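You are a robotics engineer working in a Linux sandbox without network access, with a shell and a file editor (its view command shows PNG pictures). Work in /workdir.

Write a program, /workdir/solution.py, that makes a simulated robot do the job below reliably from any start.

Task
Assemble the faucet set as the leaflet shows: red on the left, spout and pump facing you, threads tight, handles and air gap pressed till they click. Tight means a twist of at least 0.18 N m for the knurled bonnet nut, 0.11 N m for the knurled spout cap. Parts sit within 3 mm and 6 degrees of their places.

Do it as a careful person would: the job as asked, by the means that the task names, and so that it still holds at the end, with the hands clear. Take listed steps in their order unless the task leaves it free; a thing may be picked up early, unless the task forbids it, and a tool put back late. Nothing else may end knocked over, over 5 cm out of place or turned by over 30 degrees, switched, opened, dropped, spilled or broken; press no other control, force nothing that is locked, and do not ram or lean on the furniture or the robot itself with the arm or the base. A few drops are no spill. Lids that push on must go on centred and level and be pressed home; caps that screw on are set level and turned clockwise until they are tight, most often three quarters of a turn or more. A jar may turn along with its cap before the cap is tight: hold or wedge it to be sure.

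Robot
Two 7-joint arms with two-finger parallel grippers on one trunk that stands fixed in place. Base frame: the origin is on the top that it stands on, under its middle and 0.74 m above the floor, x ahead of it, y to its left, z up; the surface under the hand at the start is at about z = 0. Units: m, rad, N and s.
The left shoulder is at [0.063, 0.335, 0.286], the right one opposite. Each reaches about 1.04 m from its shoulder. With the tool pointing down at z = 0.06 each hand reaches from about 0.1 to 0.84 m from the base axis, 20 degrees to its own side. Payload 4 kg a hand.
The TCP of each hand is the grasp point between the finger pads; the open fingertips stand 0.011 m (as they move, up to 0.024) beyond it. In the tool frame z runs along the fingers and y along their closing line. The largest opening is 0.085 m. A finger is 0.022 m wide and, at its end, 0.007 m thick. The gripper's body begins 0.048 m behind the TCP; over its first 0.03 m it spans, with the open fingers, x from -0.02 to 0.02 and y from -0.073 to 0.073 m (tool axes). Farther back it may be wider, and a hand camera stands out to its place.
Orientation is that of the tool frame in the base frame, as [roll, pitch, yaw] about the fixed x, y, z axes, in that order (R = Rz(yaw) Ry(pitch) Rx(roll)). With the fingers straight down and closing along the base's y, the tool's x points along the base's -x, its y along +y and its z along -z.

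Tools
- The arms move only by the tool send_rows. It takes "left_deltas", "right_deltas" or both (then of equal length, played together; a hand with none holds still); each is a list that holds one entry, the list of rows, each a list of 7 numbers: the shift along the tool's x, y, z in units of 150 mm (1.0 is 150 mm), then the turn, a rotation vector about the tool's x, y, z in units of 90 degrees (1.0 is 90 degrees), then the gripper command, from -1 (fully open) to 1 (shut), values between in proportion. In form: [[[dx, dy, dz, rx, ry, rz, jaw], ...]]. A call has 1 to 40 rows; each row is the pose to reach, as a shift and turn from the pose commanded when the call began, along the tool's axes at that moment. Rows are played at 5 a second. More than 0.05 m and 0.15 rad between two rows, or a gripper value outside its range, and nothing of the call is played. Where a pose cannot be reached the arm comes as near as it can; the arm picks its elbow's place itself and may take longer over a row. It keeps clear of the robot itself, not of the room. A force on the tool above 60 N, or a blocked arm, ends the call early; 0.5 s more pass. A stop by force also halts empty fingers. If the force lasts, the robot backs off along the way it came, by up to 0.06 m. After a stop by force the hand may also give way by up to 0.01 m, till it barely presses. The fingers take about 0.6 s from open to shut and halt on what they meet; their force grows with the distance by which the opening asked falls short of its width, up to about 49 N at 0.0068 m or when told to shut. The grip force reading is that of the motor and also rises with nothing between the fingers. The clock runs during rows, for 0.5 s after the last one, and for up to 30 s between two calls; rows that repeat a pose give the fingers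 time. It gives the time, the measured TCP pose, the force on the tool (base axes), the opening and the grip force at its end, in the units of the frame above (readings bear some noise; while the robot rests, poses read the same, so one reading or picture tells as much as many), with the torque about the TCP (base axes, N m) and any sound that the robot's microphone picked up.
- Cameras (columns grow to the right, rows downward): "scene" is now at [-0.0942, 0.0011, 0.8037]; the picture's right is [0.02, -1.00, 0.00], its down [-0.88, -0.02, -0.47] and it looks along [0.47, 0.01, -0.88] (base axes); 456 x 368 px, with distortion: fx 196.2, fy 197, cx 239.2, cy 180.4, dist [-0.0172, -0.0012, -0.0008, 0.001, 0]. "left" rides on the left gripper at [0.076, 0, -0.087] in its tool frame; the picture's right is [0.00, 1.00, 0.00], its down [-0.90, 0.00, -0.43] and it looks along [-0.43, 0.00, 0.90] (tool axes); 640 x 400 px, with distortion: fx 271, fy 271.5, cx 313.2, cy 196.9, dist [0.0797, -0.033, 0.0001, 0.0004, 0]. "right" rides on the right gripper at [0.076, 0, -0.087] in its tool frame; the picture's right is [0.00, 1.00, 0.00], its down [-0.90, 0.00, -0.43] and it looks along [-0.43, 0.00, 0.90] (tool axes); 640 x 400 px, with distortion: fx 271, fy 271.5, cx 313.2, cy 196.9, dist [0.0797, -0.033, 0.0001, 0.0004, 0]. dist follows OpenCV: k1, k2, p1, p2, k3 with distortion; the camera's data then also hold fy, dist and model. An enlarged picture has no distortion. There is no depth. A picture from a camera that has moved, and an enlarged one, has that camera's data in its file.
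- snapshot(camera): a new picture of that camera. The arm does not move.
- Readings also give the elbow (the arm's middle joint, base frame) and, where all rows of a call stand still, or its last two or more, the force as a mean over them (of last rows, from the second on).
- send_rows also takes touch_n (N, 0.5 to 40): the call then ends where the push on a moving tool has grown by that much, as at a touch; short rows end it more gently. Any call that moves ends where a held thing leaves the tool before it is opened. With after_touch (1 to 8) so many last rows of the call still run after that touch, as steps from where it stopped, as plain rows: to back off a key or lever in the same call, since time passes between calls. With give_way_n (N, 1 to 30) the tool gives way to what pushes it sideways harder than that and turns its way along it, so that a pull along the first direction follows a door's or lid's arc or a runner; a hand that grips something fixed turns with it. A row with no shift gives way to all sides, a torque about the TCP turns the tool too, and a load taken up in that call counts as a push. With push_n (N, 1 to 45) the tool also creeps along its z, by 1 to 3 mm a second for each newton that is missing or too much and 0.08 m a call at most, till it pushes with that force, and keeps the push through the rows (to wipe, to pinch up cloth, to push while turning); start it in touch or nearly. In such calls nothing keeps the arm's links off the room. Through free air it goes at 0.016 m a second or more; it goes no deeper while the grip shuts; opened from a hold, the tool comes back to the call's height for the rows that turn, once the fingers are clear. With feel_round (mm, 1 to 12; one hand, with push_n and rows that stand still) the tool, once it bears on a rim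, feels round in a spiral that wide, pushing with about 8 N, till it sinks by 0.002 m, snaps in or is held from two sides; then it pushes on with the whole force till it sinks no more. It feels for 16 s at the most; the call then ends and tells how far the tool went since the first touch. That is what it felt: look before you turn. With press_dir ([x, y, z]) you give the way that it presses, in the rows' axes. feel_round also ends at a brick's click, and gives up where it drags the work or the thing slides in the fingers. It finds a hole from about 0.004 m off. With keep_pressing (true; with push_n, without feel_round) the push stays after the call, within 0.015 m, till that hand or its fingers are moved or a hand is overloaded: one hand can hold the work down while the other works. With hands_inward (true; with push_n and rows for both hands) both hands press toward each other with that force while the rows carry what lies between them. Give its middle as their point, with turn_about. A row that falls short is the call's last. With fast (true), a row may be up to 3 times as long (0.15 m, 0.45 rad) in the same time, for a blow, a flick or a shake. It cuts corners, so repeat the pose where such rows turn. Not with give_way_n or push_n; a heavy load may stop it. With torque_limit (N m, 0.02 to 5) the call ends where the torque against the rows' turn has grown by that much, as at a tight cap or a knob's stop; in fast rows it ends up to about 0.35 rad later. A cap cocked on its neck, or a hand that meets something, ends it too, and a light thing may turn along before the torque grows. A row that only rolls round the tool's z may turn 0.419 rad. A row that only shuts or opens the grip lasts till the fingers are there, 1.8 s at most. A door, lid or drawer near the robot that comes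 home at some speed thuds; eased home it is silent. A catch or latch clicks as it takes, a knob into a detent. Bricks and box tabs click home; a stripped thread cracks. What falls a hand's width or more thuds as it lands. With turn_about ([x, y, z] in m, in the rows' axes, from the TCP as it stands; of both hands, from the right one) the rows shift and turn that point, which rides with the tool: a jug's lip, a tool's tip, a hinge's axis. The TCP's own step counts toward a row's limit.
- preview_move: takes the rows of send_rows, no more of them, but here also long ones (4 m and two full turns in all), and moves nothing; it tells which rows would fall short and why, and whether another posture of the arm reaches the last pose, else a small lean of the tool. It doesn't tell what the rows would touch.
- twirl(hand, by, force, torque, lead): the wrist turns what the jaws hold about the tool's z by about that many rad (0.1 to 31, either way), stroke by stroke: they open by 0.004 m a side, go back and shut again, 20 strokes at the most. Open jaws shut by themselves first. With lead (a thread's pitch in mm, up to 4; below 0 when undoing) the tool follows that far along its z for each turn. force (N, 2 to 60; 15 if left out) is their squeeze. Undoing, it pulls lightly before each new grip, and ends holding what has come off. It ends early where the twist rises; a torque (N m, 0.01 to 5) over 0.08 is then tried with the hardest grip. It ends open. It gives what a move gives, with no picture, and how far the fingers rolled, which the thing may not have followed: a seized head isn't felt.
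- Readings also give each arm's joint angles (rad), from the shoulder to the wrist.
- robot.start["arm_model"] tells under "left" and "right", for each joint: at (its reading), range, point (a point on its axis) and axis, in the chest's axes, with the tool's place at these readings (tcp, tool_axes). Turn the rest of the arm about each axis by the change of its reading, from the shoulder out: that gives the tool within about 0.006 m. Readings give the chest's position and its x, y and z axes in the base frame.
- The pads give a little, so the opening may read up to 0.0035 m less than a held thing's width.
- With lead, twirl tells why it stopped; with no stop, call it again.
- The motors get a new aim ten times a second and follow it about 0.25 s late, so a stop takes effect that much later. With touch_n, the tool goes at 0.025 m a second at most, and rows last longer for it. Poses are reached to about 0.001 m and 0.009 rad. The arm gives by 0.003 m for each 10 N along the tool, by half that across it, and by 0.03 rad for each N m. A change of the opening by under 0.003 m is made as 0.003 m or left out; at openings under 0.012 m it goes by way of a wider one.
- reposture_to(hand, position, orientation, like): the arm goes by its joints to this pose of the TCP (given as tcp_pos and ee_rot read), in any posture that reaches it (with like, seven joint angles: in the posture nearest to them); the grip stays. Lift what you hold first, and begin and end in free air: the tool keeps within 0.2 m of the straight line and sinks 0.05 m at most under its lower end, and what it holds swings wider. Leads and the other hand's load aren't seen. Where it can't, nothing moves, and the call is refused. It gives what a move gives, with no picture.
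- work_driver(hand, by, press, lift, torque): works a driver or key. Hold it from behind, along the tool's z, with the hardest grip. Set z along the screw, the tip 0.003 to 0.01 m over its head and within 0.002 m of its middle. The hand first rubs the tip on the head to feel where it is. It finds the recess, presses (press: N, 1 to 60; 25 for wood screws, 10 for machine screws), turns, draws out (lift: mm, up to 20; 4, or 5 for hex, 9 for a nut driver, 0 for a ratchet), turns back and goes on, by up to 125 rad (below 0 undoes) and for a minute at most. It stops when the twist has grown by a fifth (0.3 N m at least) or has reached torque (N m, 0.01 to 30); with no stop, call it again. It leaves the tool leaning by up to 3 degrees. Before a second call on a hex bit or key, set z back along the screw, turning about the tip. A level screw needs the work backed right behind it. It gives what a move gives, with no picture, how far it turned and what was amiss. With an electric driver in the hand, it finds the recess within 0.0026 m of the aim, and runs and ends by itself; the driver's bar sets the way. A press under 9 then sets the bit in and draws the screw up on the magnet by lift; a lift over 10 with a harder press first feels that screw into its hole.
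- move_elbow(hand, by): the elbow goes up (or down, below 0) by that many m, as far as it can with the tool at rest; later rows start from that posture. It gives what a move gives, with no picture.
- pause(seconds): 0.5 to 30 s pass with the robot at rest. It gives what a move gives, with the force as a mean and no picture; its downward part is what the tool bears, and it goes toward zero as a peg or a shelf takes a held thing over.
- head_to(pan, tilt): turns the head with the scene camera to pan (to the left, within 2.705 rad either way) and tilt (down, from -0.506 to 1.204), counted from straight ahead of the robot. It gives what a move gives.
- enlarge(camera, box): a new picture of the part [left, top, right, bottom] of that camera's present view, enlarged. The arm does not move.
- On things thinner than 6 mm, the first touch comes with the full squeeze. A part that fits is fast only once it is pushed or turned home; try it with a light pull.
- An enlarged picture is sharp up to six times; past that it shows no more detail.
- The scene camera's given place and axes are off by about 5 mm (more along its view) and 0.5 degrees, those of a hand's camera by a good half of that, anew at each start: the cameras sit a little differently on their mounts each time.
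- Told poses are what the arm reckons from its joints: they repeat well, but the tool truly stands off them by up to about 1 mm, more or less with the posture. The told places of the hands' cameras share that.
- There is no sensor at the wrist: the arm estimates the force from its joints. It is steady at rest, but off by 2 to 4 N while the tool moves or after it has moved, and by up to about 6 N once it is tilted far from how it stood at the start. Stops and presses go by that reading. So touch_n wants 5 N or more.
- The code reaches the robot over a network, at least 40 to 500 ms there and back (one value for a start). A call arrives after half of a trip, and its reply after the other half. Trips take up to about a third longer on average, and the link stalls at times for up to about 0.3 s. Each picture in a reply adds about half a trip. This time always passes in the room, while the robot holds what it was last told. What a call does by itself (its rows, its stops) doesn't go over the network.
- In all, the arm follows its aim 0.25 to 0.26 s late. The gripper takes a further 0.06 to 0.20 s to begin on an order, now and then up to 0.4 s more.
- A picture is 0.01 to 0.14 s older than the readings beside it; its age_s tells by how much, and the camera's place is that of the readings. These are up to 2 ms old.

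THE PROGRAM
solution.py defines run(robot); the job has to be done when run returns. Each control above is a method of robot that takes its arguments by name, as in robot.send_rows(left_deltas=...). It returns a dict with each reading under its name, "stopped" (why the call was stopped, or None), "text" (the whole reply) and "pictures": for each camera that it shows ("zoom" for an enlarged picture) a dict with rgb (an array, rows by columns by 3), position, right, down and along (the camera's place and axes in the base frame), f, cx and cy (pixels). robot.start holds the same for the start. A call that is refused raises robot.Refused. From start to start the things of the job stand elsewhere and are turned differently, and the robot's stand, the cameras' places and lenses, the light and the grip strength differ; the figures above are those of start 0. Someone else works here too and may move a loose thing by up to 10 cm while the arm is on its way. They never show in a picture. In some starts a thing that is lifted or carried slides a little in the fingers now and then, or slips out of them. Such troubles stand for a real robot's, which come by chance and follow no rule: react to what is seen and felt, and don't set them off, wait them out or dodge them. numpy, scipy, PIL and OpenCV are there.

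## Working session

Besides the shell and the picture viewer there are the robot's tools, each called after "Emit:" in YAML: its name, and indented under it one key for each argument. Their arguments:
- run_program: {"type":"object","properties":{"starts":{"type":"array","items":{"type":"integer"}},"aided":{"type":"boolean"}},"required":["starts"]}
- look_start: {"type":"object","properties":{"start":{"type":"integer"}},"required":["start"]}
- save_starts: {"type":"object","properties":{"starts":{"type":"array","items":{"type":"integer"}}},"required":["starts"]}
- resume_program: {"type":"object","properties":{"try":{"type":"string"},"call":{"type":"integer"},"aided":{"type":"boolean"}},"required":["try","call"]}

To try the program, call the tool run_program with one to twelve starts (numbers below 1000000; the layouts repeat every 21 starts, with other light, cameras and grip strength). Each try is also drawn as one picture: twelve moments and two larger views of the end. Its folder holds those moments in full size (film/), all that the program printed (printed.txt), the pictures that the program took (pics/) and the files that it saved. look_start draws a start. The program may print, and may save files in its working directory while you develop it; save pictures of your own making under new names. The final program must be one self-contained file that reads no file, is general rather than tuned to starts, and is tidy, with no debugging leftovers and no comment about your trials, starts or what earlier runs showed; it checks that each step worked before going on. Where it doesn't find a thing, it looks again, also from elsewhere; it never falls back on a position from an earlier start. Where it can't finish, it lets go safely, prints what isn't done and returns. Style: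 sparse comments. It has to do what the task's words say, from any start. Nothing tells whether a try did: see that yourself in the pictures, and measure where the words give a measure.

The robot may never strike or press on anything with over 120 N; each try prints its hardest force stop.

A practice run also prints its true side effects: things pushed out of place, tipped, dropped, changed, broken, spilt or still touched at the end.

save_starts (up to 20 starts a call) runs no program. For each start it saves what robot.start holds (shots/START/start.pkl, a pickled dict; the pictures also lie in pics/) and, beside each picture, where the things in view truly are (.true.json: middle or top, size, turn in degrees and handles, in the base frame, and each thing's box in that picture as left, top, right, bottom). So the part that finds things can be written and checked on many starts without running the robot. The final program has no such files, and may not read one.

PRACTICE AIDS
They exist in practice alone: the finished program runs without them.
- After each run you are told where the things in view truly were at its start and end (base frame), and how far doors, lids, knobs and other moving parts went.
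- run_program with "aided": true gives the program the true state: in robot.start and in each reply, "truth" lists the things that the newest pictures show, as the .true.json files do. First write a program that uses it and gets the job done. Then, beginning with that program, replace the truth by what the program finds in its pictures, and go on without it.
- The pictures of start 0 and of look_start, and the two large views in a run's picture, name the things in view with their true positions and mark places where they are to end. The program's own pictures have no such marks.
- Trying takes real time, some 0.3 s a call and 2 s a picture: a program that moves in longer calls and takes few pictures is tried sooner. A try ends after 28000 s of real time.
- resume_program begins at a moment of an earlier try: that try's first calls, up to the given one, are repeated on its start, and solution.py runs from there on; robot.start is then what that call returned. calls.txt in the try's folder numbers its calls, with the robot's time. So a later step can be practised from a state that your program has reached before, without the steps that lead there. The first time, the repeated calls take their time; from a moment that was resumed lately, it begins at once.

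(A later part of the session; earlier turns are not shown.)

```bash
cd /workdir; cat src/30_vision.py src/40_arm.py
```

```text
# ---------------------------------------------------------------- vision

def ramp(x, zero, one):
    return np.clip((x - zero) / (one - zero), 0, 1)


def tones(rgb):
    """Lightness, warmth and greenness, on a log scale."""
    r, g, b = cv2.split(np.log(cv2.GaussianBlur(rgb.astype(np.float32), (0, 0), 0.9) + 6))
    return np.dstack([(r + g + b) / 3, r - b, g - (r + b) / 2])


def eye_of(picture):
    return pose(picture['position'], np.column_stack([picture[k] for k in ('right', 'down', 'along')]))


def bench_tone(picture):
    """The warmth and greenness of the bench: the commonest among the warmer pixels."""
    tone = tones(picture['rgb'])[::3, ::3, 1:].reshape(-1, 2)
    tone = tone[tone[:, 0] > np.percentile(tone[:, 0], 90) - 0.2]
    return np.median(tone, axis=0)


def sample(image, uv):
    return cv2.remap(image, uv.astype(np.float32), None, cv2.INTER_LINEAR, borderMode=cv2.BORDER_REPLICATE)


class View:
    """An undistorted picture with its camera's pose."""

    def __init__(self, picture, eye, wood):
        self.eye, self.f, self.centre = eye, picture['f'], np.array([picture['cx'], picture['cy']])
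        self.tones = tones(picture['rgb'])
        self.size = np.array(self.tones.shape[1::-1])
        tone = self.tones[..., 1:] - wood
        bench = (np.abs(tone) < (0.15, 0.035)).all(2)
        if bench.mean() > 0.15:
            tone -= np.median(tone[bench], axis=0)
        warm, green = tone[..., 0], tone[..., 1]
        self.colours = {GREEN: ramp(green, 0.1, 0.25) * ramp(warm, 0.0, -0.2), BLUE: ramp(warm, -0.46, -0.68),
                        RED: ramp(green, -0.12, -0.25) * ramp(warm, -0.1, 0.1),
                        BRASS: ramp(warm + 3 * green, 0.28, 0.5) * ramp(warm, 0.0, 0.15)}
        vivid = np.max(list(self.colours.values()), axis=0)
        self.colours[GREY] = ramp(warm + 1.5 * green, -0.12, -0.26) * (1 - vivid)
        self.colours[WOOD] = 1 - np.maximum(vivid, self.colours[GREY])
        # Glare washes brass out to the hue of the bench, but leaves it lighter.
        around = ndimage.median_filter(self.tones[::16, ::16, 0], 13, mode='reflect')
        glare = ramp(self.tones[..., 0] - cv2.resize(around, tuple(self.size)), 0.14, 0.26)
        self.colours[BRASS] = np.maximum(self.colours[BRASS], glare * ramp(warm + 3 * green, -0.05, 0.1))
        self.front = self.robot = self.depths([])

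    def project(self, points):
        p = apply(inv(self.eye), points)
        z = np.maximum(p[..., 2], 0.01)
        return self.centre + self.f * p[..., :2] / z[..., None], z

    def footprint(self):
        """The middle and half size of a box round what it shows of the bench."""
        corners = (np.array([(0, 0), (1, 0), (0, 1), (1, 1)]) * self.size - self.centre) / self.f
        rays = unit(np.column_stack([corners, np.ones(4)])) @ self.eye[:3, :3].T
        ends = rays[:, :2] * self.eye[2, 3] / np.maximum(-rays[:, 2:], 0.6)
        ends = np.vstack([ends, 0.7 * ends]) + self.eye[:2, 3]
        return (ends.min(0) + ends.max(0)) / 2, np.ptp(ends, axis=0) / 2

    def pixels(self, points):
        """Rows and columns of the points, their depths, and which are in the picture."""
        uv, z = self.project(points)
        at = np.clip(np.round(uv), 0, self.size - 1).astype(int)
        return (at[..., 1], at[..., 0]), z, ((uv > 1) & (uv < self.size - 2)).all(-1) & (z > 0.02)

    def depths(self, things):
        """The depth picture of some shapes at their poses."""
        front = np.full(self.size[::-1], 9, np.float32)
        for shape, T in things:
            if not self.pixels(apply(T, shape.hull(0.01)))[2].any():
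                continue
            (v, u), z, inside = self.pixels(apply(T, shape.skin[:, :3]))
            if inside.any():
                layer = np.full_like(front, 9)
                np.minimum.at(layer, (v[inside], u[inside]), z[inside].astype(np.float32))
                k = 2 * int(0.6 * shape.step * MM * self.f / np.percentile(z[inside], 10) + 0.7) + 1
                front = np.minimum(front, cv2.erode(layer, np.ones((k, k), np.uint8)))
        return front

    def sees(self, points, front, slack=0.002):
        at, z, inside = self.pixels(points)
        return inside & (z < front[at] + slack)

    def edges(self, shape, T, front):
        """The shape's visible edge points, with their normals in the picture."""
        eye = apply(inv(T), self.eye[:3, 3])
        skin, fold = shape.skin, shape.creases
        ray = skin[:, :3] - eye
        rim = np.abs((skin[:, 3:6] * ray).sum(1)) < np.abs((skin[:, 6:9] * ray).sum(1))
        fold = fold[np.minimum(*[(fold[:, i:i + 3] * (fold[:, :3] - eye)).sum(1) for i in (3, 6)]) < 0]
        points = apply(T, np.vstack([skin[rim, :3], fold[:, :3]]))
        out = unit(np.vstack([skin[rim, 3:6], fold[:, 3:6] + fold[:, 6:9]])) @ T[:3, :3].T
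        along = unit(np.vstack([np.cross(skin[rim, 3:6], skin[rim, 6:9]), np.cross(fold[:, 3:6], fold[:, 6:9])]))
        lift = shape.step * MM + 1.5 * np.linalg.norm(eye) / self.f
        seen = self.sees(points + out * lift, front) & self.sees(points, self.front)
        points, along = points[seen], along[seen] @ T[:3, :3].T
        uv = self.project(points)[0]
        normals = unit(self.project(points + along * 1e-4)[0] - uv)[:, ::-1] * [1, -1]
        cell = max(2.0, 1.2 * MM * self.f / np.linalg.norm(eye))
        keep = np.unique(np.round(uv / cell) @ [1, 4096], return_index=True)[1]
        keep = keep[::len(keep) // 600 + 1]
        return points[keep], normals[keep]

    def profiles(self, points, normals, half):
        """How much of an edge there is along each normal, every half pixel."""
        line = self.project(points)[0][:, None] + np.arange(-half - 2, half + 2.1, 0.5)[:, None] * normals[:, None]
        side = normals[:, None, ::-1] * [1, -1]
        tone = sum(sample(self.tones, line + k * side) for k in (-1.5, 0, 1.5)) / 3
        slope = np.linalg.norm((tone[:, 2:] - tone[:, :-2]) * [1, 1, 2], axis=2)[:, 3:-3]
        return slope / (slope + 0.02 + np.median(slope, axis=1, keepdims=True))

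    def pulls(self, points, normals):
        """How a shift of each point moves it along its normal, in pixels for a metre."""
        uv, z = self.project(points)
        local = np.column_stack([normals, -(normals * (uv - self.centre)).sum(1) / self.f])
        return (local * self.f / z[:, None]) @ self.eye[:3, :3].T


def levers(points, pulls, frame):
    return np.hstack([pulls @ frame[:3, :3], np.cross(points - frame[:3, 3], pulls) @ frame[:3, :3]])


def twist(values):
    return pose(values[:3]) @ turn(values[3:6])


def consensus(profiles, slopes, mean):
    """The step, in units of its spread, that puts the most points on edges."""
    rng, middle = np.random.default_rng(0), profiles.shape[1] // 2
    rows, step, spread = np.arange(len(profiles)), np.zeros_like(mean), np.eye(len(mean))
    for _ in range(6):
        tries = rng.multivariate_normal(step, spread, 500)
        moves = 2 * tries @ slopes.T
        soft = ndimage.maximum_filter1d(profiles ** 2, 2 * int(0.25 * np.median(moves.std(0))) + 1, axis=1)
        at = np.clip(np.round(moves).astype(int) + middle, 0, 2 * middle)
        merit = soft[rows, at].mean(1) - 0.002 * ((tries - mean) ** 2).sum(1)
        best = tries[np.argsort(-merit)[:30]]
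        step, spread = best.mean(0), np.cov(best.T) + 0.1 * spread
    return step


def nearest_edges(profiles, expected):
    """The offset and strength of the edge nearest to each expected offset, in pixels."""
    left, mid, right = profiles[:, :-2], profiles[:, 1:-1], profiles[:, 2:]
    offsets = (np.arange(mid.shape[1]) - mid.shape[1] // 2 + (right - left) / (4 * mid - 2 * left - 2 * right + 1e-6)) / 2
    peak = (mid >= left) & (mid > right) & (mid > 0.25)
    best = np.argmin(np.where(peak, np.abs(offsets - expected[:, None]) / (mid + 0.01), np.inf), axis=1)
    rows = np.arange(len(best))
    return np.where(peak, offsets, 99)[rows, best], mid[rows, best]


def polish(profiles, slopes, mean, slack):
    step = np.zeros_like(mean)
    for factor in (3, 2.5, 2, 2, 1.5, 1.5, 1, 1, 1, 1):
        expected = slopes @ step
        offsets, strength = nearest_edges(profiles, expected)
        weights = 0.3 * (strength / slack / (1 + ((offsets - expected) / (factor * slack)) ** 2)) ** 2
        step = np.linalg.solve(slopes.T @ (slopes * weights[:, None]) + np.eye(len(step)),
                               slopes.T @ (weights * offsets) + mean)
    return step


def align(view, observe, spread, rounds=(1, 0.4, 0, 0)):
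    """Finds the values for which the edges that observe(values) gives lie on the picture's edges."""
    values = np.zeros(len(spread))
    for share in rounds:
        points, normals, slopes = observe(values)
        if len(points) < 10:
            break
        slopes = slopes * spread * (share or 1)
        if share:
            half = int(np.clip(2.5 * np.median(np.linalg.norm(slopes, axis=1)), 6, 60))
            values += consensus(view.profiles(points, normals, half), slopes, -values / spread / share) * spread * share
        else:
            slack = 0.6 + 0.08 * MM * view.f / view.project(points)[1]
            values += polish(view.profiles(points, normals, 8), slopes, -values / spread, slack) * spread
        values = np.clip(values, -3 * spread, 3 * spread)
    return values


def spreads(*values):
    """Spreads along and about x, y and z, from millimetres and degrees."""
    return np.array(values, float) * np.repeat([MM, DEG], 3)


def fit(view, things, spread, frame, **options):
    """The small motion that makes the things fit the picture; its spread is in the frame's axes."""
    def motion(values):
        return frame @ twist(values) @ inv(frame)

    def observe(values):
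        moved = [(shape, motion(values) @ T) for shape, T in things]
        front = view.depths(moved)
        points, normals = map(np.vstack, zip(*[view.edges(shape, T, front) for shape, T in moved]))
        return points, normals, levers(points, view.pulls(points, normals), frame @ pose(values[:3]))

    return motion(align(view, observe, spread, **options))


def agreement(view, things, play=0.3):
    """The share of the things' edges that the picture shows, give or take so many mm."""
    front = view.depths(things)
    points, normals = map(np.vstack, zip(*[view.edges(shape, T, front) for shape, T in things]))
    if len(points) < 10:
        return 0.0
    offsets, strength = nearest_edges(view.profiles(points, normals, 8), np.zeros(len(points)))
    slack = 0.8 + play * MM * view.f / view.project(points)[1]
    return np.mean(ramp(strength, 0.2, 0.45) * ramp(np.abs(offsets), 1.6 * slack, 0.8 * slack))


def colouring(view, shape, T):
    """How well the colours bear the shape out at T, and how much of it is in sight."""
    skin = shape.skin[::len(shape.skin) // 2500 + 1]
    points, normals = apply(T, skin[:, :3]), skin[:, 3:6] @ T[:3, :3].T
    ray = unit(points - view.eye[:3, 3])
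    facing = -(normals * ray).sum(1)
    at, z, inside = view.pixels(points)
    bare = (facing > 0.1) & (~inside | (z < view.depths([(shape, T)])[at] + 0.004))
    seen = bare & inside & (z < view.front[at] + 0.002)
    if not seen.any():
        return 0.0, 0.0
    mirrors_sky = (ray + 2 * facing[:, None] * normals)[:, 2] > 0.45
    finish = np.where((skin[:, 9] == CHROME) & mirrors_sky, GREY, skin[:, 9])
    shares = [np.average(colour[at][here], weights=facing[here]) for k, colour in view.colours.items()
              if (here := seen & (finish == k)).sum() > 6]
    return np.prod(shares) ** (1 / len(shares)) if shares else 0.7, facing[seen].sum() / facing[bare].sum()


@dataclasses.dataclass
class Match:
    pose: np.ndarray
    edge: float
    colour: float
    share: float
    brass: bool     # its colour says little, so its edges have to say more
    trial: int

    def plausible(self, edge=0.45):
        return self.edge > max(edge, 0.65 * self.brass) and self.colour > 0.25 and self.share > 0.15


def match(view, shape, trials, frame=None, favour=0.1, **options):
    """The best fit of a shape from trials of (pose, spread); the others have to beat the first by favour."""
    best = None
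    for i, (start, spread) in enumerate(trials):
        centre = pose(apply(start, shape.hull().mean(0))) if frame is None else frame
        T = fit(view, [(shape, start)], spread, centre, **options) @ start
        seen = Match(T, agreement(view, [(shape, T)]), *colouring(view, shape, T), BRASS in shape.skin[:, 9], i)
        if (merit := seen.edge * ramp(seen.colour, -0.5, 0.5) + favour * (i == 0)) > (best[0] if best else -1):
            best = merit, seen
        if merit > (0.88 if i else 0.97):
            break
    return best[1]


PLAN_CELL = 0.002


def stencil(shape, T):
    """Groups of points, as seen from above, that should and should not show a colour."""
    points, up = apply(T, shape.skin[:, :3]), shape.skin[:, 3:6] @ T[2, :3]
    order = np.argsort(-points[:, 2])
    cells = np.round(points[order, :2] / PLAN_CELL).astype(int)
    corner = cells.min(0) - 6
    free = np.ones(cells.max(0) - corner + 7, bool)
    free[tuple((cells - corner).T)] = False
    top = order[np.unique(cells @ [1, 4096], return_index=True)[1]]
    top = top[(up[top] > 0.8) | (shape.skin[top, 9] != CHROME)]
    points, finish = points[top], np.where(shape.skin[top, 9] == CHROME, GREY, shape.skin[top, 9]).astype(int)
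    away = ndimage.distance_transform_edt(free)
    ring = (np.argwhere((away > 1.9) & (away < 4)) + corner) * PLAN_CELL
    ring = np.column_stack([ring, points[cKDTree(points[:, :2]).query(ring)[1], 2]])
    rng = np.random.default_rng(0)
    groups = [(k, True, points[finish == k]) for k in np.unique(finish) if k != ANY and (finish == k).sum() > 5]
    groups.append((np.bincount(finish)[:ANY].argmax(), False, ring))
    return [(k, wanted, rng.permutation(p)[:int(np.clip(len(p) / 6, 20, 70))]) for k, wanted, p in groups]


class Plan:
    """The colours of a view, laid out on the bench for any height."""

    def __init__(self, view, middle, half):
        self.view, self.layers, self.pad = view, {}, 120
        self.count = (2 * np.array(half) / PLAN_CELL).astype(int)
        self.corner = np.array(middle[:2]) - half
        axes = [c + PLAN_CELL * np.arange(-self.pad, n + self.pad) for c, n in zip(self.corner, self.count)]
        self.grid = np.stack(np.meshgrid(*axes, 0, indexing='ij'), -1)[:, :, 0].astype(np.float32)

    def layer(self, finish, level):
        if level not in self.layers:
            at, z, inside = self.view.pixels(self.grid + EZ * level * 0.008)
            self.layers[level] = at, inside & (z < self.view.front[at] + 0.012)
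        if (finish, level) not in self.layers:
            at, seen = self.layers[level]
            self.layers[finish, level] = np.where(seen, self.view.colours[finish][at], np.float32(0.25))
        return self.layers[finish, level]

    def search(self, shape, T, yaws, count):
        """The likeliest poses that T takes by a turn about the vertical and a shift."""
        groups, best, which = stencil(shape, T), np.zeros(self.count), np.zeros(self.count)
        for yaw in yaws:
            score = np.ones(self.count, np.float32)
            for finish, wanted, points in groups:
                total = np.zeros(self.count, np.float32)
                cells = np.round(apply(turn(EZ, yaw), points) / (PLAN_CELL, PLAN_CELL, 0.008)).astype(int)
                for i, j, level in cells + (self.pad, self.pad, 0):
                    total += self.layer(finish, level)[i:i + self.count[0], j:j + self.count[1]]
                total /= len(points)
                score *= total ** (1 / (len(groups) - 1)) if wanted else np.maximum(1 - total, 0)
            which[score > best] = yaw
            best = np.maximum(best, score)
        peaks = np.argwhere((best == ndimage.maximum_filter(best, 11)) & (best > 0.3))
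        peaks = peaks[np.argsort(-best[tuple(peaks.T)])][:count]
        return [(best[i, j], shift(*self.corner + (i * PLAN_CELL, j * PLAN_CELL)) @ turn(EZ, which[i, j]) @ T)
                for i, j in peaks]


# ---------------------------------------------------------------- arms

OPEN = 0.085


def spin(axis, angles):
    return Rotation.from_rotvec(np.multiply.outer(angles, axis)).as_matrix()


def zyz(R):
    """Both sets of z-y-z angles of each rotation."""
    a = np.stack([np.arctan2(R[:, 1, 2], R[:, 0, 2]), np.arccos(np.clip(R[:, 2, 2], -1, 1)),
                  np.arctan2(R[:, 2, 1], -R[:, 2, 0])], -1)
    return a, wrap(a * [1, -1, 1] + [np.pi, 0, np.pi])


class Linkage:
    """The arm as a ball joint, a hinge and a ball joint."""
    SWIVELS = np.linspace(-1.2, 1.2, 13) + 0.01

    def __init__(self, model, chest):
        T, points, axes = pose(), [], []
        for point, axis, at in zip(model['point'], model['axis'], model['at']):
            points.append(apply(T, point))
            axes.append(T[:3, :3] @ axis)
            T = T @ about(point, turn(axis, -at))
        self.signs = np.sign(np.sum(axes, 1))
        self.shoulder = np.array([*points[0][:2], points[1][2]]) + chest
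        self.lengths = np.diff([points[1][2], points[3][2], points[5][2], apply(T, model['tcp'])[2]])
        self.flange = T[:3, :3] @ np.transpose(model['tool_axes'])
        self.low, self.high = np.transpose(model['range'])

    def forward(self, q):
        """The tool's pose, and the places of shoulder, elbow and wrist."""
        R, points = np.eye(3), [self.shoulder]
        for i, angle in enumerate(q * self.signs):
            R = R @ turn(EY if i % 2 else EZ, angle)[:3, :3]
            if i % 2:
                points.append(points[-1] + R[:, 2] * self.lengths[i // 2])
        return pose(points[3], R @ self.flange), np.array(points[:3])

    def inverse(self, T, near=None, pull=0.1):
        """The easiest posture for a pose and its strain, or None."""
        upper, fore, hand = self.lengths
        reach = T[:3, 3] - hand * T[:3, 2] - self.shoulder
        d = np.linalg.norm(reach)
        bend = np.arccos(np.clip((d * d - upper ** 2 - fore ** 2) / (2 * upper * fore), -1, 1))
        if not 0.3 < bend < self.high[3] - 0.06:
            return None, np.inf
        u = reach / d
        up = unit(EZ - u[2] * u)
        along = (d * d + upper ** 2 - fore ** 2) / (2 * d)
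        out = np.outer(np.cos(self.SWIVELS), up) + np.outer(np.sin(self.SWIVELS), np.cross(u, up))
        z = (along * u + np.sqrt(upper ** 2 - along ** 2) * out) / upper
        y = np.cross(out, u)
        arm = np.stack([np.cross(y, z), y, z], -1)
        wrist = zyz((arm @ turn(EY, bend)[:3, :3]).transpose(0, 2, 1) @ T[:3, :3] @ self.flange.T)[0]
        q = np.vstack([np.column_stack([s, np.full(len(s), bend), wrist]) for s in zyz(arm)]) * self.signs
        room = np.minimum(q - self.low, self.high - q)
        strain = 4 * (np.maximum(0.5 - room, 0) ** 2).sum(1) + np.tile(self.SWIVELS ** 2, 2)
        strain += 0.1 * q[:, 2] ** 2 + 4 * np.maximum(0.5 - q[:, 5], 0) ** 2
        strain[np.delete(room, 3, 1).min(1) < 0.08] = np.inf
        best = np.argmin(strain if near is None else strain + pull * ((q - near) ** 2).sum(1))
        return (q[best], strain[best]) if np.isfinite(strain[best]) else (None, np.inf)


class Arm:
    def __init__(self, cell, name):
        start = cell.robot.start
        self.cell, self.name, self.side = cell, name, 1 if name == 'left' else -1
        self.links = Linkage(start['arm_model'][name], np.array(start['chest position']))
        self.aim, self.opening = self.pose, OPEN
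        self.camera = inv(self.pose) @ eye_of(start['pictures'][name])
        self.load = None        # the part in the fingers
        self.held = pose()      # its pose in the tool's frame
        self.shown = None       # that pose as the camera last showed it

    def read(self, key):
        return np.array(self.cell.reading[f'{self.name}_{key}'])

    @property
    def pose(self):
        return pose(self.read('tcp_pos'), Rotation.from_euler('xyz', self.read('ee_rot')).as_matrix())

    @property
    def joints(self):
        return self.read('joint angles')

    @property
    def width(self):
        return float(self.read('grip_width'))

    @property
    def force(self):
        return self.read('wrist_force')

    @property
    def limbs(self):
        """Its column, upper arm and forearm as shapes at their poses."""
        joints = np.vstack([self.links.shoulder * [1, 1, 0], self.links.forward(self.joints)[1]])
        return [(limb_shape(round(np.linalg.norm(b - a) / MM)), pointing(a / MM, b - a))
                for a, b in zip(joints, joints[1:])]

    def call(self, name, aim=None, **arguments):
        """Makes a call that moves the arm; tells whether it ran to its end."""
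        reply = self.cell.call(name, **arguments)
        short = reply['stopped'] or 'out of reach' in reply['text']
        self.aim = self.pose if short or aim is None else aim
        if self.load and ('left the tool' in reply['text'] or self.width < 0.003):
            raise Lost('it slipped out of the fingers')
        return not short

    def play(self, poses, **options):
        jaw = float(np.clip(1 - 2 * self.opening / OPEN, -1, 1))
        for i in range(0, len(poses), 40):
            some = poses[i:i + 40]
            steps = [inv(self.aim) @ T for T in some]
            rows = [[*map(float, D[:3, 3] / 0.15), *map(float, rotvec(D) / (np.pi / 2)), jaw] for D in steps]
            aim = None if 'push_n' in options else some[-1]
            if not self.call('send_rows', aim, **{self.name + '_deltas': [rows]}, **options):
                return False
        return True

    def line(self, *goals, step=0.04, swing=0.14, **options):
        poses, here = [], self.aim
        for goal in goals:
            far, angle = gap(here, goal)
            count = max(1, int(np.ceil(max(far / step, angle / swing))))
            poses += [blend(here, goal, (i + 1) / count) for i in range(count)]
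            here = goal
        return self.play(poses, **options)

    def go(self, *goals, **options):
        if not self.line(*goals, **options):
            raise Trouble('the hand could not get there')

    def feel(self, *goals, step=0.004, force=9):
        """Moves slowly through the goals; tells whether it got there without a touch."""
        return self.line(*goals, step=step, swing=0.03, touch_n=force)

    def push(self, force, rows=10, **options):
        self.play([self.aim] * rows, push_n=force, press_dir=(-self.aim[2, :3]).tolist(), **options)

    def jaws(self, opening):
        self.opening = opening
        self.play([self.aim])
        return self.width

    def jump(self, T, q):
        return self.call('reposture_to', T, hand=self.name, position=T[:3, 3].tolist(), like=q.tolist(),
                         orientation=Rotation.from_matrix(T[:3, :3]).as_euler('xyz').tolist())


class Cell:
    """The robot with its latest readings and its cameras."""

    def __init__(self, robot):
        self.robot, self.reading, self.clicked = robot, dict(robot.start), False
        self.arms = [Arm(self, 'left'), Arm(self, 'right')]
        self.lenses = robot.start['pictures']
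        self.wood = {name: bench_tone(picture) for name, picture in self.lenses.items()}
        self.mounts = {name: pose() for name in self.lenses}

    def call(self, name, **arguments):
        try:
            reply = getattr(self.robot, name)(**arguments)
        except self.robot.Refused as refusal:
            reply = {'stopped': 'refused', 'text': str(refusal)}
        self.reading.update(reply)
        self.clicked |= 'snap' in reply['text']
        return reply

    def photograph(self, camera, eye, points):
        """An enlarged picture of the points, as far as the camera at eye has them in its field."""
        lens = self.lenses[camera]
        size = np.array(lens['rgb'].shape[1::-1])
        p = apply(inv(eye @ self.mounts[camera]), points)
        uv = np.clip((lens['cx'], lens['cy']) + lens['f'] * p[:, :2] / np.maximum(p[:, 2:], 0.02), 0, size)
        half = size / 2 * np.clip(((np.ptp(uv, axis=0) + 12) / size).max(), 0.2, 1)
        middle = np.clip((uv.min(0) + uv.max(0)) / 2, half, size - half)
        box = np.round([*(middle - half), *(middle + half)]).astype(int).tolist()
        picture = self.call('enlarge', camera=camera, box=box)['pictures']['zoom']
        return View(picture, eye_of(picture) @ self.mounts[camera], self.wood[camera])
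```

```bash
cd /workdir; cat src/50_bench.py
```

```text
# ---------------------------------------------------------------- the bench and plans on it

CELL, CORNER, CELLS = 0.002, np.array([-0.2, -1.0]), (600, 1000)
BACK = shift(z=-0.035)      # the last of the way to a part runs along the fingers
TAKE_RISE, PUT_RISE = 0.14, 0.06
TAKE_GAPS = (0.007, 0.0035)


def cells(points):
    at = np.clip(((points[..., :2] - CORNER) / CELL).astype(int), 0, np.array(CELLS) - 1)
    return at[..., 0], at[..., 1]


def disc(radius):
    return cv2.getStructuringElement(cv2.MORPH_ELLIPSE, (2 * round(radius / CELL) + 1,) * 2)


class Relief:
    """The height of everything on the bench, also widened by several margins."""
    MARGINS = (0.002, 0.004, 0.008, 0.014, 0.024)
    PRICES = (np.inf, 6, 2.5, 0.8, 0.25, 0)

    def __init__(self, top, points):
        self.top = top.copy()
        np.maximum.at(self.top, cells(points), points[:, 2].astype(np.float32))
        self.layers = [cv2.dilate(self.top, disc(margin)) for margin in self.MARGINS]

    def sunk(self, points, level):
        return (self.layers[level][cells(points)] - points[..., 2]).max(initial=-1)

    def touching(self, points):
        return (self.layers[0][cells(points)] > points[..., 2]).sum()

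    def price(self, points):
        at = cells(points)
        return self.PRICES[sum((layer[at] + 0.001 < points[..., 2]).all() for layer in self.layers)]


@dataclasses.dataclass
class Stance:
    """A tool pose to work at, with the pose and posture to come from."""
    cost: float = np.inf
    tool: np.ndarray = None
    hover: np.ndarray = None
    posture: np.ndarray = None
    opening: float = OPEN


@dataclasses.dataclass
class Move:
    """A way to take a part and slide it free; with a width of 0, to push it with shut fingers."""
    cost: float = np.inf
    arm: Arm = None
    width: float = 0.0
    take: Stance = None
    slide: np.ndarray = None
    seats: bool = False


def cheapest(options):
    return min(options, key=lambda option: option.cost, default=Stance())


class Bench:
    def __init__(self, arms):
        self.arms, self.parts, self.pose = arms, catalogue(), None
        self.valve, self.deck, self.jig = valve_shape(), deck_shape(), jig_shape()
        self.misses = []    # arms with tool poses at which something went wrong
        axes = [c + CELL * (np.arange(n) + 0.5) for c, n in zip(CORNER, CELLS)]
        self.grid = np.stack(np.meshgrid(*axes, 0, indexing='ij'), -1)[:, :, 0].astype(np.float32)
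        self.bare, self.cluttered = np.zeros((2, *CELLS), bool)
        self.columns = np.zeros(CELLS, np.float32)
        for foot in [np.zeros(3)] + [arm.links.shoulder for arm in arms]:
            self.columns[np.linalg.norm(self.grid[..., :2] - foot[:2], axis=2) < 0.055] = 0.36

    def place(self, part):
        return self.pose @ shift(0, *np.array(part.place) * MM) @ turn(EZ, part.facing)

    def seated(self, part, rise=0.0):
        """The part's pose, put straight over its place but turned as it is."""
        return pose(self.place(part)[:3, 3] + EZ * rise) @ turn(EZ, yaw_of(part.pose))

    def things(self, *without):
        fixed = [(shape, self.pose) for shape in (self.valve, self.deck, self.jig) if self.pose is not None]
        return fixed + [(p.shape, p.pose) for p in self.parts if p not in without and p.pose is not None]

    def covers(self, points, margin=0.0):
        """Whether the points are over the bench."""
        return (np.abs(apply(inv(self.pose), points)[..., :2]) < np.array([0.44, 0.64]) - margin).all(-1)

    def locate(self, part, T):
        part.pose, footprint = T, np.zeros(CELLS, np.uint8)
        footprint[cells(part.points())] = 1
        self.cluttered &= cv2.dilate(footprint, disc(0.012)) == 0

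    def note(self, view):
        """Marks where the view shows bare bench, and where something that is no known thing."""
        at, _, inside = view.pixels(self.grid)
        known = np.minimum(view.robot, view.depths(self.things()))
        k = 2 * int(0.004 * view.f / view.eye[2, 3]) + 1
        inside &= (cv2.erode(known, np.ones((k, k), np.uint8))[at] > 8) & self.covers(self.grid)
        wood = view.colours[WOOD][at] > 0.4
        steep = np.linalg.norm(self.grid[..., :2] - view.eye[:2, 3], axis=2) < 0.5 * view.eye[2, 3]
        self.cluttered[inside] = (~wood & (steep | ~self.bare))[inside]
        self.bare[inside] = ~self.cluttered[inside]

    def clutter(self):
        """Heights for unknown things: those that hide the far edge are tall, and a wide one is the leaning leaflet."""
        if self.pose is None:
            return np.zeros(CELLS, np.float32)
        mask = cv2.morphologyEx(self.cluttered.astype(np.uint8), cv2.MORPH_OPEN, disc(0.006))
        mask = ndimage.binary_fill_holes(mask).astype(np.uint8)
        _, labels, stats, _ = cv2.connectedComponentsWithStats(mask)
        wide = (stats[labels, cv2.CC_STAT_WIDTH] * CELL > 0.25) & (mask > 0)
        run = np.zeros(CELLS, np.float32)
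        for i in np.flatnonzero(wide.any(1)):
            run[i] = wide[i] * (CELL + ndimage.maximum_filter1d(run[i - 1], 2 * (i % 2) + 1))
        tall = np.isin(labels, labels[(mask > 0) & ~self.covers(self.grid + EX * 0.02)])
        return np.select([wide, tall], [np.minimum(0.02 + 2.3 * run, 0.29), 0.29], mask * 0.08).astype(np.float32)

    def relief(self, without=None):
        points = [apply(T, shape.skin[:, :3]) for shape, T in self.things(without)]
        return Relief(np.maximum(self.columns, self.clutter()), np.vstack(points + [-EZ]))

    def room(self, relief, height):
        """How good each cell is to work at: far from all that is higher than height, and in easy reach."""
        taken = (relief.top > height) | ~self.covers(self.grid, 0.03)
        room = np.minimum(cv2.distanceTransform((~taken).astype(np.uint8), cv2.DIST_L2, 5) * CELL, 0.13)
        reach = np.array([np.linalg.norm(self.grid[..., :2] - arm.links.shoulder[:2], axis=2) for arm in self.arms])
        return room - 0.3 * np.maximum(np.abs(reach - 0.47) - 0.14, 0).min(0) - 0.02 * reach.max(0)

    def stance(self, arm, relief, T, width, rise, gaps=(0.0035,)):
        """What it costs the arm to come down from rise above T and work there."""
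        if T[2, 2] > 0.05:
            return Stance()
        options = []
        for room in gaps:
            hand = hand_points(opening := min(width + 2 * room, OPEN) if width else 0)
            price = relief.price(np.vstack([apply(T, hand), apply(T @ BACK, hand)]))
            options.append((price + 300 * (gaps[0] - room), opening))
        price, opening = min(options)
        q, strain = arm.links.inverse(T) if price < np.inf else (None, 0)
        if q is None:
            return Stance()
        forearm = np.linspace(*arm.links.forward(q)[1][1:], 8)[:, None] + circle(1, 1) * 0.035 - EZ * 0.05
        if relief.sunk(forearm, -1) > 0:
            return Stance()
        price += 0.6 * (np.pi - lean_of(T)) ** 2 + 20 * max(np.linalg.norm(T[:3, 3] - arm.links.shoulder) - 0.68, 0)
        price += 4 * sum(other is arm and near(T, miss, 0.03, 0.45) for other, miss in self.misses)
        inward = unit((arm.links.shoulder - T[:3, 3]) * [1, 1, 0])
        for nearer in (0, 0.04):
            hover = pose(inward * nearer + EZ * (rise - 0.035 * abs(T[2, 2]))) @ T @ BACK
            above, more = arm.links.inverse(hover, q, 1.0)
            if above is not None and np.abs(above - q).max() < 1.0:
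                return Stance(price + (strain + more) / 2 + 50 * nearer, T, hover, above, opening)
        return Stance()

    def slides(self, part, relief):
        """The shifts, shortest first, after which the part can be lifted clear of the deck."""
        points = part.points(0.005)

        def under(points):
            p = np.abs(apply(inv(self.pose), points))
            return (p[..., 0] < 0.066) & (p[..., 1] < 0.226) & (p[..., 2] < 0.064)

        if not under(points).any() or points[:, 2].min() > 0.015:
            return [np.zeros(3)]
        found = []
        for way in circle(1, 0.39):
            steps = np.outer(np.arange(0.01, 0.16, 0.005), way)
            paths = points + steps[:, None] + EZ * 0.004
            blocked = under(paths).any(1)
            if not blocked[-1]:
                count = np.argmin(blocked) + 2
                path = paths[:count][~under(paths[:count])]
                inward = np.diff(under(paths[:count]).sum(1)).max(initial=0) > 3
                if not inward and relief.sunk(path, 0) < 0:
                    found.append(steps[:count][-1])
        return sorted(found, key=np.linalg.norm)

    def take(self, arm, relief, part, T, grip, slides=(np.zeros(3),)):
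        best = cheapest(self.stance(arm, relief, T @ S @ grip.tool, grip.width, TAKE_RISE, TAKE_GAPS) for S in part.twins)
        for slide in slides if best.cost < np.inf else ():
            if relief.price(apply(pose(slide) @ best.tool, hand_points(grip.width))) < np.inf:
                return Move(grip.cost + best.cost, arm, grip.width, best, slide)
        return Move()

    def seatings(self, part, relief):
        """The poses in which the part may go on, each with the price of turning it afterwards."""
        place = self.place(part)
        found = [(0, place @ S) for S in part.twins]
        jutting = part.shape.hull()[np.linalg.norm(part.shape.hull()[:, :2], axis=1) > 0.03]
        for way in (1, -1) if part.order == 1 else ():
            yaws = itertools.takewhile(lambda yaw: relief.sunk(apply(place @ turn(EZ, yaw), jutting), 2) < 0,
                                       way * np.arange(15, 166, 15) * DEG)
            found += [(2 + abs(yaw), place @ turn(EZ, yaw)) for yaw in list(yaws)[1::2]]
        return found + [(price + 1, shift(z=part.sinks * MM) @ T) for price, T in found if part.sinks]

    def layings(self, part, relief, held=None):
        """Poses in which the part may be let go on the bench, each with the price of going on from it."""
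        found, merit = [], self.room(relief, 0)
        seaters = self.puts(part, relief, [grip for grip in part.grips if grip.seats], self.seatings(part, relief),
                            part.entry * MM + PUT_RISE)
        ways = [part.resting(rest) for rest in part.rests] + ([] if held is None else [downward() @ held])
        for _ in range(4):
            spot = self.grid[np.unravel_index(merit.argmax(), CELLS)].astype(float)
            merit[np.linalg.norm(self.grid - spot, axis=2) < 0.15] = -1
            for (i, T), yaw in itertools.product(enumerate(ways), np.arange(0, 2 * np.pi, np.pi / 4)):
                goal = part.shape.standing(pose(spot) @ turn(EZ, yaw) @ T)
                price = relief.price(apply(goal, part.shape.hull(0.008)) + EZ * 0.003)
                if price < 1:
                    onward = self.best_move(part, goal, relief, seaters).cost if i < len(part.rests) else np.inf
                    price += min(onward, 20 + 3 * lean_of(T) + 10 * (i == len(part.rests)))
                    twins = part.twins[::1 if part.order else 2] if 0.3 < lean_of(T) < 2.8 else [pose()]
                    found += [(price + 800 * rise, shift(z=rise) @ goal @ S) for S in twins
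                              for rise in ([0] if held is None else [0, 0.004, 0.012, 0.03])]
        return found

    def put(self, arm, relief, tool, width, goals, rise):
        best = Stance()
        for price, goal in sorted(goals, key=lambda option: option[0]):
            if price < best.cost:
                stance = self.stance(arm, relief, goal @ tool, width, rise)
                best = cheapest([best, dataclasses.replace(stance, cost=stance.cost + price)])
        return best

    def puts(self, part, relief, grips, goals, rise):
        """The arms and grips that get the part to one of the goals, the cheapest first."""
        found = [(self.put(arm, relief, grip.tool, grip.width, goals, rise).cost, arm, grip)
                 for arm, grip in itertools.product(self.arms, grips)]
        return sorted((option for option in found if option[0] < np.inf), key=lambda option: option[0] + option[2].cost)

    def best_move(self, part, T, relief, puts, slides=(np.zeros(3),)):
        best = Move()
        for price, arm, grip in puts:
            if price + grip.cost < best.cost:
                move = self.take(arm, relief, part, T, grip, slides)
                best = cheapest([best, dataclasses.replace(move, cost=move.cost + price)])
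        return best

    def pushers(self, part, way, aside):
        """Poses of the shut hand behind the part, or in one of its holes, for a push that way."""
        points, middle = part.points(0.004), part.middle * [1, 1, 0] + aside * np.cross(EZ, way)
        ahead = ((points - middle) @ way)[np.abs((points - middle) @ np.cross(EZ, way)) < (0.008 if aside else 0.014)]
        if not len(ahead):
            return
        behind = ahead.min()
        leans = [pose()] + [turn(axis, lean * DEG) for axis in circle(1, 1) for lean in (15, 30, 45)]
        for side, lean in itertools.product(range(4), leans):
            T = lean @ downward(np.arctan2(way[1], way[0]) + side * np.pi / 2) @ shift(z=-tip_reach(0))
            T = shift(z=-apply(T, hand_points(0))[:, 2].min()) @ T
            for back, up in itertools.product((0.017, 0.026), (0.003, 0.007)):
                yield pose(middle + way * (behind - back) + EZ * up) @ T, back - 0.011
            for hook in part.hooks if lean_of(lean) == 0 and lean_of(part.pose) < 0.1 else ():
                yield pose(apply(part.pose, hook) * [1, 1, 0] + EZ * 0.014) @ T, 0

    def nudges(self, part, relief, aside):
        """Pushes with shut fingers, so far aside of its middle, priced by the room that they leave the part."""
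        everything, room, points = self.relief(), self.room(relief, 0.03), part.points(0.004) + EZ * 0.002
        for way in circle(1, 0.39):
            steps = itertools.takewhile(lambda step: relief.touching(points + step) <= relief.touching(points),
                                        np.outer(np.arange(0.015, 0.08, 0.01), way))
            slide = max(steps, key=lambda step: room[cells(points + step)].mean(), default=np.zeros(3))
            gain = room[cells(points + slide)].mean() - room[cells(points)].mean()
            for (T, run_up), arm in itertools.product(self.pushers(part, way, aside) if gain > 0.004 else (), self.arms):
                take = self.stance(arm, everything if run_up else relief, T, 0, TAKE_RISE)
                if take.cost < np.inf:
                    for stroke in (slide + way * run_up, slide / 2 + way * run_up):
                        price = relief.price(apply(T, hand_points(0)) + np.linspace(0 * way, stroke, 6)[:, None])
                        if price < np.inf and arm.links.inverse(pose(stroke) @ T)[0] is not None:
                            share = (stroke @ way - run_up) / (slide @ way)
                            yield Move(take.cost + price - 150 * gain * share, arm, 0, take, stroke)

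    def plan(self, part):
        """The best way to take the part to its place or, failing that, to a better one on the bench."""
        relief = self.relief(part)
        slides = self.slides(part, relief)
        grips = [grip for grip in part.grips
                 if any(self.take(arm, relief, part, part.pose, grip, slides).cost < np.inf for arm in self.arms)]
        puts = self.puts(part, relief, [grip for grip in grips if grip.seats], self.seatings(part, relief),
                         part.entry * MM + PUT_RISE)
        best = dataclasses.replace(self.best_move(part, part.pose, relief, puts, slides), seats=True)
        if grips and best.cost > 12:
            puts = self.puts(part, relief, grips, self.layings(part, relief), PUT_RISE)
            move = self.best_move(part, part.pose, relief, puts, slides)
            best = move if move.cost + 6 < best.cost else best
        if best.cost < np.inf:
            return best
        pushes = (cheapest(self.nudges(part, relief, aside * MM)) for aside in (0, 12, -12, 24, -24))
        return next((move for move in pushes if move.cost < np.inf), Move())

    def follow(self, move, part, before):
        """The move, adapted to where the part is now seen; None if it no longer suits."""
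        T = part.pose @ inv(before) @ move.take.tool
        take = self.stance(move.arm, self.relief(part), T, move.width, TAKE_RISE, TAKE_GAPS)
        if near(T, move.take.tool, 0.02, 0.3) and take.cost < move.take.cost + 4:
            return dataclasses.replace(move, take=take)
        return None
```

```bash
cd /workdir; cat src/60_worker.py
```

```text
# ---------------------------------------------------------------- moving and looking

class Worker:
    """Moves the hands over the bench and keeps its picture of the bench up to date."""

    def __init__(self, robot):
        self.cell = Cell(robot)
        self.arms = self.cell.arms
        self.bench = Bench(self.arms)
        self.active = None

    def route(self, arm, T, q):
        """Poses along the arc of the joints to T, lifted over whatever stands in the way."""
        relief, points = self.bench.relief(arm.load), np.vstack([hand_points(arm.width), hand_points(arm.opening)])
        if arm.load:
            points = np.vstack([points, apply(arm.held, arm.load.shape.hull())])
        middle = arm.links.forward((arm.joints + q) / 2)[0]
        middle[:3, 3] = 0.42, 0.5 * middle[1, 3], 0.33
        via, options = arm.links.inverse(middle, (arm.joints + q) / 2, 1.0)[0], []
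        for postures in [(arm.joints, q)] + [(arm.joints, via, q)] * (via is not None):
            arc = [arm.links.forward(a + (b - a) * t)[0] for a, b in zip(postures, postures[1:])
                   for t in np.linspace(0, 1, int(np.abs(b - a).max() / 0.08) + 2)]
            arc = [arm.aim] + arc[1:-1] + [T]
            lifts = ndimage.maximum_filter1d([max(relief.sunk(apply(P, points), -1) + 0.02, 0) for P in arc], 3)
            options.append((max(*lifts, 0.15), [shift(z=lift) @ P for lift, P in zip(lifts, arc)] + [T]))
        return min(options, key=lambda option: option[0])[1]

    def travel(self, arm, T, q, opening=OPEN):
        if self.active not in (None, arm):
            self.park(self.active)
        self.active = arm
        arm.go(self.route(arm, T, q)[0], step=0.03)
        if not arm.load:
            arm.opening = opening
        for _ in range(2):
            if arrived := arm.line(*self.route(arm, T, q), step=0.045) or self.cell.reading['stopped']:
                break
        if not arrived:
            arm.line(at_height(arm.aim, max(arm.aim[2, 3], 0.38)))
            arrived = arm.jump(at_height(T, max(T[2, 3], 0.38)), q) and arm.line(T)
        if not arrived or self.cell.reading['stopped']:
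            raise Trouble('the arm did not get there')
        if np.abs(arm.joints - q).max() > 0.8:
            arm.jump(T, q)

    def park(self, arm):
        T = shift(0.2, 0.62 * arm.side, 0.42) @ downward(0.6 * arm.side)
        self.active = arm
        self.travel(arm, T, arm.links.inverse(T, arm.joints)[0])
        self.active = None

    def look(self, arm, points, *ignored):
        """A view of the points, knowing what hides them: the robot, its load and other things."""
        view = self.cell.photograph(arm.name, arm.pose @ arm.camera, points)
        if arm.load:
            arm.load.pose = arm.pose @ arm.held
        view.robot = view.depths([(finger_shape(arm.width), arm.pose), (limb_shape(600), pose()),
                                  *self.arms[0].limbs, *self.arms[1].limbs])
        things, k = view.depths(self.bench.things(*ignored)), 2 * int(0.003 * view.f / view.project(points)[1].mean()) + 1
        view.front = np.min([view.robot, things, cv2.erode(things, np.ones((k, k), np.uint8)) + 0.01], axis=0)
        return view

    def overlook(self, point, height, arms=None, yaws=range(-180, 180, 30)):
        """Brings a camera to a new place over the point, looking down past the fingers; gives its arm."""
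        relief, options = self.bench.relief(), []
        for arm, yaw, lean in itertools.product(arms or self.arms, yaws, (0, 10, 20)):
            inward = unit((arm.links.shoulder - point) * [1, 1, 0])
            T = (pose(point) @ turn(np.cross(EZ, inward), lean * DEG) @ shift(z=height)
                 @ downward(yaw * DEG, -13 * DEG) @ pose(-arm.camera[:3, 3]))
            q, strain = arm.links.inverse(T, arm.joints)
            if q is not None and relief.sunk(apply(T, hand_points(OPEN)), -1) < -0.02:
                cost = strain + lean / 10 + 0.1 * np.abs(q - arm.joints).sum() + (arm is not self.active)
                options.append((cost + 9 * near(T, arm.pose, 0.06, 1.0), arm, T, q))
        if not options:
            raise Trouble('no camera gets there')
        _, arm, T, q = min(options, key=lambda option: option[0])
        self.travel(arm, T, q)
        return arm

    def find_deck(self):
        """Finds the deck roughly, with the head's camera."""
        bench, whole = self.bench, Shape(2)
        whole.skin = np.vstack([bench.deck.skin, bench.valve.skin[::4]])
        for pan in (0.0, 0.45, -0.45):
            self.cell.call('head_to', pan=pan, tilt=1.05)
            eye = eye_of(self.cell.call('snapshot', camera='scene')['pictures']['scene'])
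            middle = eye[:3, 3] - eye[:3, 2] * eye[2, 3] / eye[2, 2]
            view = self.cell.photograph('scene', eye, box_around(middle, (0.21, 0.42, 0)))
            for _, T in Plan(view, middle, (0.25, 0.4)).search(whole, pose(), np.arange(-45, 46, 3) * DEG, 2):
                T = fit(view, [(bench.valve, T), (bench.deck, T)], spreads(6, 6, 2, 0.1, 0.1, 2), T) @ T
                colour, share = colouring(view, bench.valve, T)
                if agreement(view, [(bench.valve, T)]) * colour > 0.3 and share > 0.9:
                    bench.pose = shift(*T[:2, 3]) @ turn(EZ, yaw_of(T))
                    return
        raise Trouble('the deck is not to be seen')

    def find_mount(self, arm):
        """Finds how the camera sits on the hand, from the edges of the open pads."""
        for x in (-0.15, -0.12, 0.1):
            self.overlook(apply(self.bench.pose, (x, 0.3 * arm.side, 0)), 0.42, [arm])
            tool, pads = arm.pose, pad_shape(arm.width)
            view = self.look(arm, apply(tool, box_around((0, 0, 0), (0.012, OPEN / 2 + 0.015, 0.02))))
            view.front = view.depths([])
            frame, spread = pose(tool[:3, 3], view.eye[:3, :3]), spreads(2, 2, 3, 0.25, 0.25, 0.25)
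            starts = [pose(depth * MM * view.eye[:3, 2]) @ tool for depth in (0, -4, 4)]
            seen = [fit(view, [(pads, T)], spread, frame, rounds=(1, 0.4, 0.15, 0, 0)) @ T for T in starts]
            scores = [agreement(view, [(pads, T)], 0) for T in seen]
            if max(scores) > 0.6:
                self.cell.mounts[arm.name] = (self.cell.mounts[arm.name] @ inv(view.eye) @ tool
                                              @ inv(seen[np.argmax(scores)]) @ view.eye)
                return
        raise Trouble('the hand camera does not show its fingers')

    def sight_deck(self, arm):
        """The deck's x, y and yaw, as the arm's camera sees them from opposite sides."""
        bench = self.bench
        for yaw in (0, 180):
            self.overlook(apply(bench.pose, (0, 0, 0.1)), 0.3, [arm], range(yaw - 45, yaw + 46, 15))
            view = self.look(arm, apply(bench.pose, box_around((0, 0, 0.11), (0.05, 0.21, 0.03))))
            view.front = view.robot
            T = bench.pose
            for far, angle in ((5, 2.5), (2, 1), (0.7, 0.3)):
                T = fit(view, [(bench.valve, T), (bench.deck, T)], spreads(far, far, 0.3, 0.05, 0.05, angle), T) @ T
            if agreement(view, [(bench.valve, T), (bench.deck, T)]) > 0.5:
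                yield *T[:2, 3], yaw_of(T)

    def guesses(self, plan, part, fallen):
        """Poses of the part in the plan's view, each with its merit."""
        for T in [part.resting(rest) for rest in part.rests[:None if fallen else part.usual]] + part.stands:
            for score, guess in plan.search(part.shape, T, part.yaws(T), 3):
                seen = match(plan.view, part.shape, [(guess, spreads(3, 3, 0.5, 0.3, 0.3, 4))], rounds=(1, 0))
                doubted = any(np.linalg.norm(seen.pose[:3, 3] - place) < 0.02 for place in part.refuted)
                if seen.plausible(0.42):
                    yield seen.edge * (score * seen.colour * seen.share) ** 0.3 - 0.2 * doubted, part, seen.pose, plan.view

    def identify(self, views, parts, fallen=False):
        """Gives each of the parts the best pose that no other explains better."""
        found = []
        for view in views:
            plan = Plan(view, *view.footprint())
            found += [guess for part in parts for guess in self.guesses(plan, part, fallen)]
        for merit, part, T, view in sorted(found, key=lambda guess: -guess[0]):
            if part.pose is None and merit > 0.36:
                points, others = apply(T, part.shape.hull(0.006)), [p for p in self.bench.parts if p.pose is not None]
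                covered = view.depths([(p.shape, p.pose) for p in others if not p.fitted])[view.pixels(points)[0]] < 8
                if covered.mean() < 0.6 and all((cKDTree(p.points(0.006)).query(points)[0] < 0.008).mean() < 0.25
                                                for p in others):
                    self.bench.locate(part, T)

    def survey(self):
        bench, decks, views = self.bench, [], []
        self.find_deck()
        for arm in self.arms:
            self.find_mount(arm)
            decks += self.sight_deck(arm)
            if decks:
                x, y, yaw = np.mean(decks, axis=0)
                bench.pose = shift(x, y) @ turn(EZ, yaw)
            for y in (0.15 * arm.side, 0.43 * arm.side):
                self.overlook(apply(bench.pose, (0.02, y, 0)), 0.47, [arm], [90 * arm.side + d for d in (0, -10, 10)])
                views += [self.look(arm, apply(bench.pose, box_around((x, y, 0), (0.25, 0.17, 0)))) for x in (-0.1, 0.16)]
        if not decks:
            raise Trouble('the valve body is not where it seemed to be')
        self.identify(views, bench.parts)
        for view in views:
            bench.note(view)

    def seek(self, part, around=None):
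        """Looks for the part, however it lies: first around a point, then all over the bench."""
        bench = self.bench
        part.pose = None
        points = [apply(bench.pose, (x, y, 0)) for x in (-0.22, 0.04, 0.28) for y in (-0.45, -0.15, 0.15, 0.45)]
        points.sort(key=lambda p: bench.bare[cells(box_around(p, (0.08, 0.1, 0)))].mean() if around is None
                    else np.linalg.norm(p - around))
        for point in ([] if around is None else [around * [1, 1, 0]]) + points:
            try:
                arm = self.overlook(point, 0.44)
            except Trouble:
                continue
            view = self.look(arm, box_around(point, (0.18, 0.18, 0)))
            self.identify([view], [p for p in bench.parts if p.pose is None], fallen=True)
            bench.note(view)
            if part.pose is not None:
                return
        raise Trouble(f'the {part.name} is nowhere to be seen')

    def confirm(self, arm, part):
        """Looks closely at the part where it was last seen; tells whether it is there."""
        view = self.look(arm, box_around(part.points(0.01), 0.008), part)
        flat = part.settled(part.pose)
        trials = [(flat, spreads(3, 3, 0.3, 0.3, 0.3, 3))] * int(near(flat, part.pose, 0.008, 10 * DEG))
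        seen = match(view, part.shape, trials + [(part.pose, spreads(3, 3, 0.3, 0.3, 0.3, 3)),
                                                 (part.pose, spreads(4, 4, 2, 5, 5, 5))])
        for twin in [p for p in self.bench.parts if p.plain and part.plain and p is not part and not p.fitted]:
            other = match(view, twin.shape, [(at_height(seen.pose, 0), spreads(5, 5, 0.5, 0.3, 0.3, 3))])
            if other.plausible(max(seen.edge + 0.1, 0.6)):
                self.bench.locate(twin, other.pose)
                return False
        if seen.plausible(0.55):
            self.bench.locate(part, seen.pose)
        return seen.plausible(0.55)

    def spot(self, arm, part):
        """Looks at the part and its surroundings, and for it if it has gone; tells whether it is in view."""
        middle, there = part.middle, self.confirm(arm, part)
        view = self.look(arm, box_around(part.points(0.02), (0.11, 0.11, 0)), part)
        if not there:
            part.refute()
            self.identify([view], [part], fallen=True)
        self.bench.note(view)
        if part.pose is None:
            self.seek(part, middle)
            return False
        return True

    def sight_load(self, arm):
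        """Measures how the part sits in the fingers."""
        part, tool = arm.load, arm.pose
        points = apply(arm.held, part.shape.hull(0.008))
        view = self.look(arm, apply(tool, box_around(points[np.abs(points[:, 0]) < 0.08], 0.008)), part)
        frame, spread = tool @ shift(z=0.008), spreads(1.5, 0.3, 2, 0.5, 3, 0.5)
        fresh = arm.shown is None
        before = arm.held if fresh else arm.shown
        trials = [(tool @ before, spreads(1.5, 0.5, 1.5, 0.4, 1, 0.7) if fresh else spread / 30), (tool @ before, spread)]
        trials += [(frame @ turn(EY, tilt * DEG) @ inv(frame) @ tool @ before, 2.5 * spread) for tilt in (0, 15, -15, 35, -35)]
        seen = match(view, part.shape, trials, frame, 0.08)
        changed = fresh or seen.trial > 0
        if seen.trial > 1:
            seen = match(view, part.shape, [(seen.pose, spread)], frame)
        if seen.edge < 0.4 or seen.colour < 0.1:
            raise Trouble('it cannot be made out in the fingers')
        if changed:
            # The camera judges distance poorly, so a change along its line of sight counts for less.
            arm.shown, grasp = inv(tool) @ seen.pose, EZ * 0.008
            ray, moved = unit(grasp - arm.camera[:3, 3]), (apply(arm.shown @ inv(before), grasp) - grasp) / MM
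            doubt = np.diag([1.5, 0.3, 0.5] if fresh else [2, 1, 2]) + np.outer(*[np.cross(ray, np.cross(moved, ray))] * 2)
            noise = 0.04 * np.eye(3) + (3 if fresh else 1) * np.outer(ray, ray)
            unheeded = noise @ np.linalg.solve(doubt + noise, moved) * MM
            arm.held = pose((arm.held - before)[:3, 3] - unheeded) @ arm.shown
        part.pose = tool @ arm.held

    def sight_place(self, arm, part, error=pose(), doubt=1.5):
        """By how much the part's place, as the camera sees it from here, is off its reckoned pose."""
        bench = self.bench
        centre = bench.place(part)[:3, 3] + EZ * part.entry * MM / 2
        view = self.look(arm, box_around(centre, (0.035, 0.035, 0.015 + part.entry * MM / 2)))
        firm = [p for p in bench.parts if p.fitted and p is not part and p.order not in (1, 2)]
        view.front = np.minimum(view.robot, view.depths([(p.shape, p.pose) for p in bench.parts
                                                         if p not in firm and p.pose is not None]))
        things = [(bench.valve, bench.pose), (bench.deck, bench.pose)] + [(p.shape, p.pose) for p in firm]
        found = fit(view, [(shape, error @ T) for shape, T in things],
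                    spreads(doubt, doubt, 0.2, 0.02, 0.02, 0.1), pose(centre)) @ error
        return found if agreement(view, [(shape, found @ T) for shape, T in things]) > 0.4 else error
```

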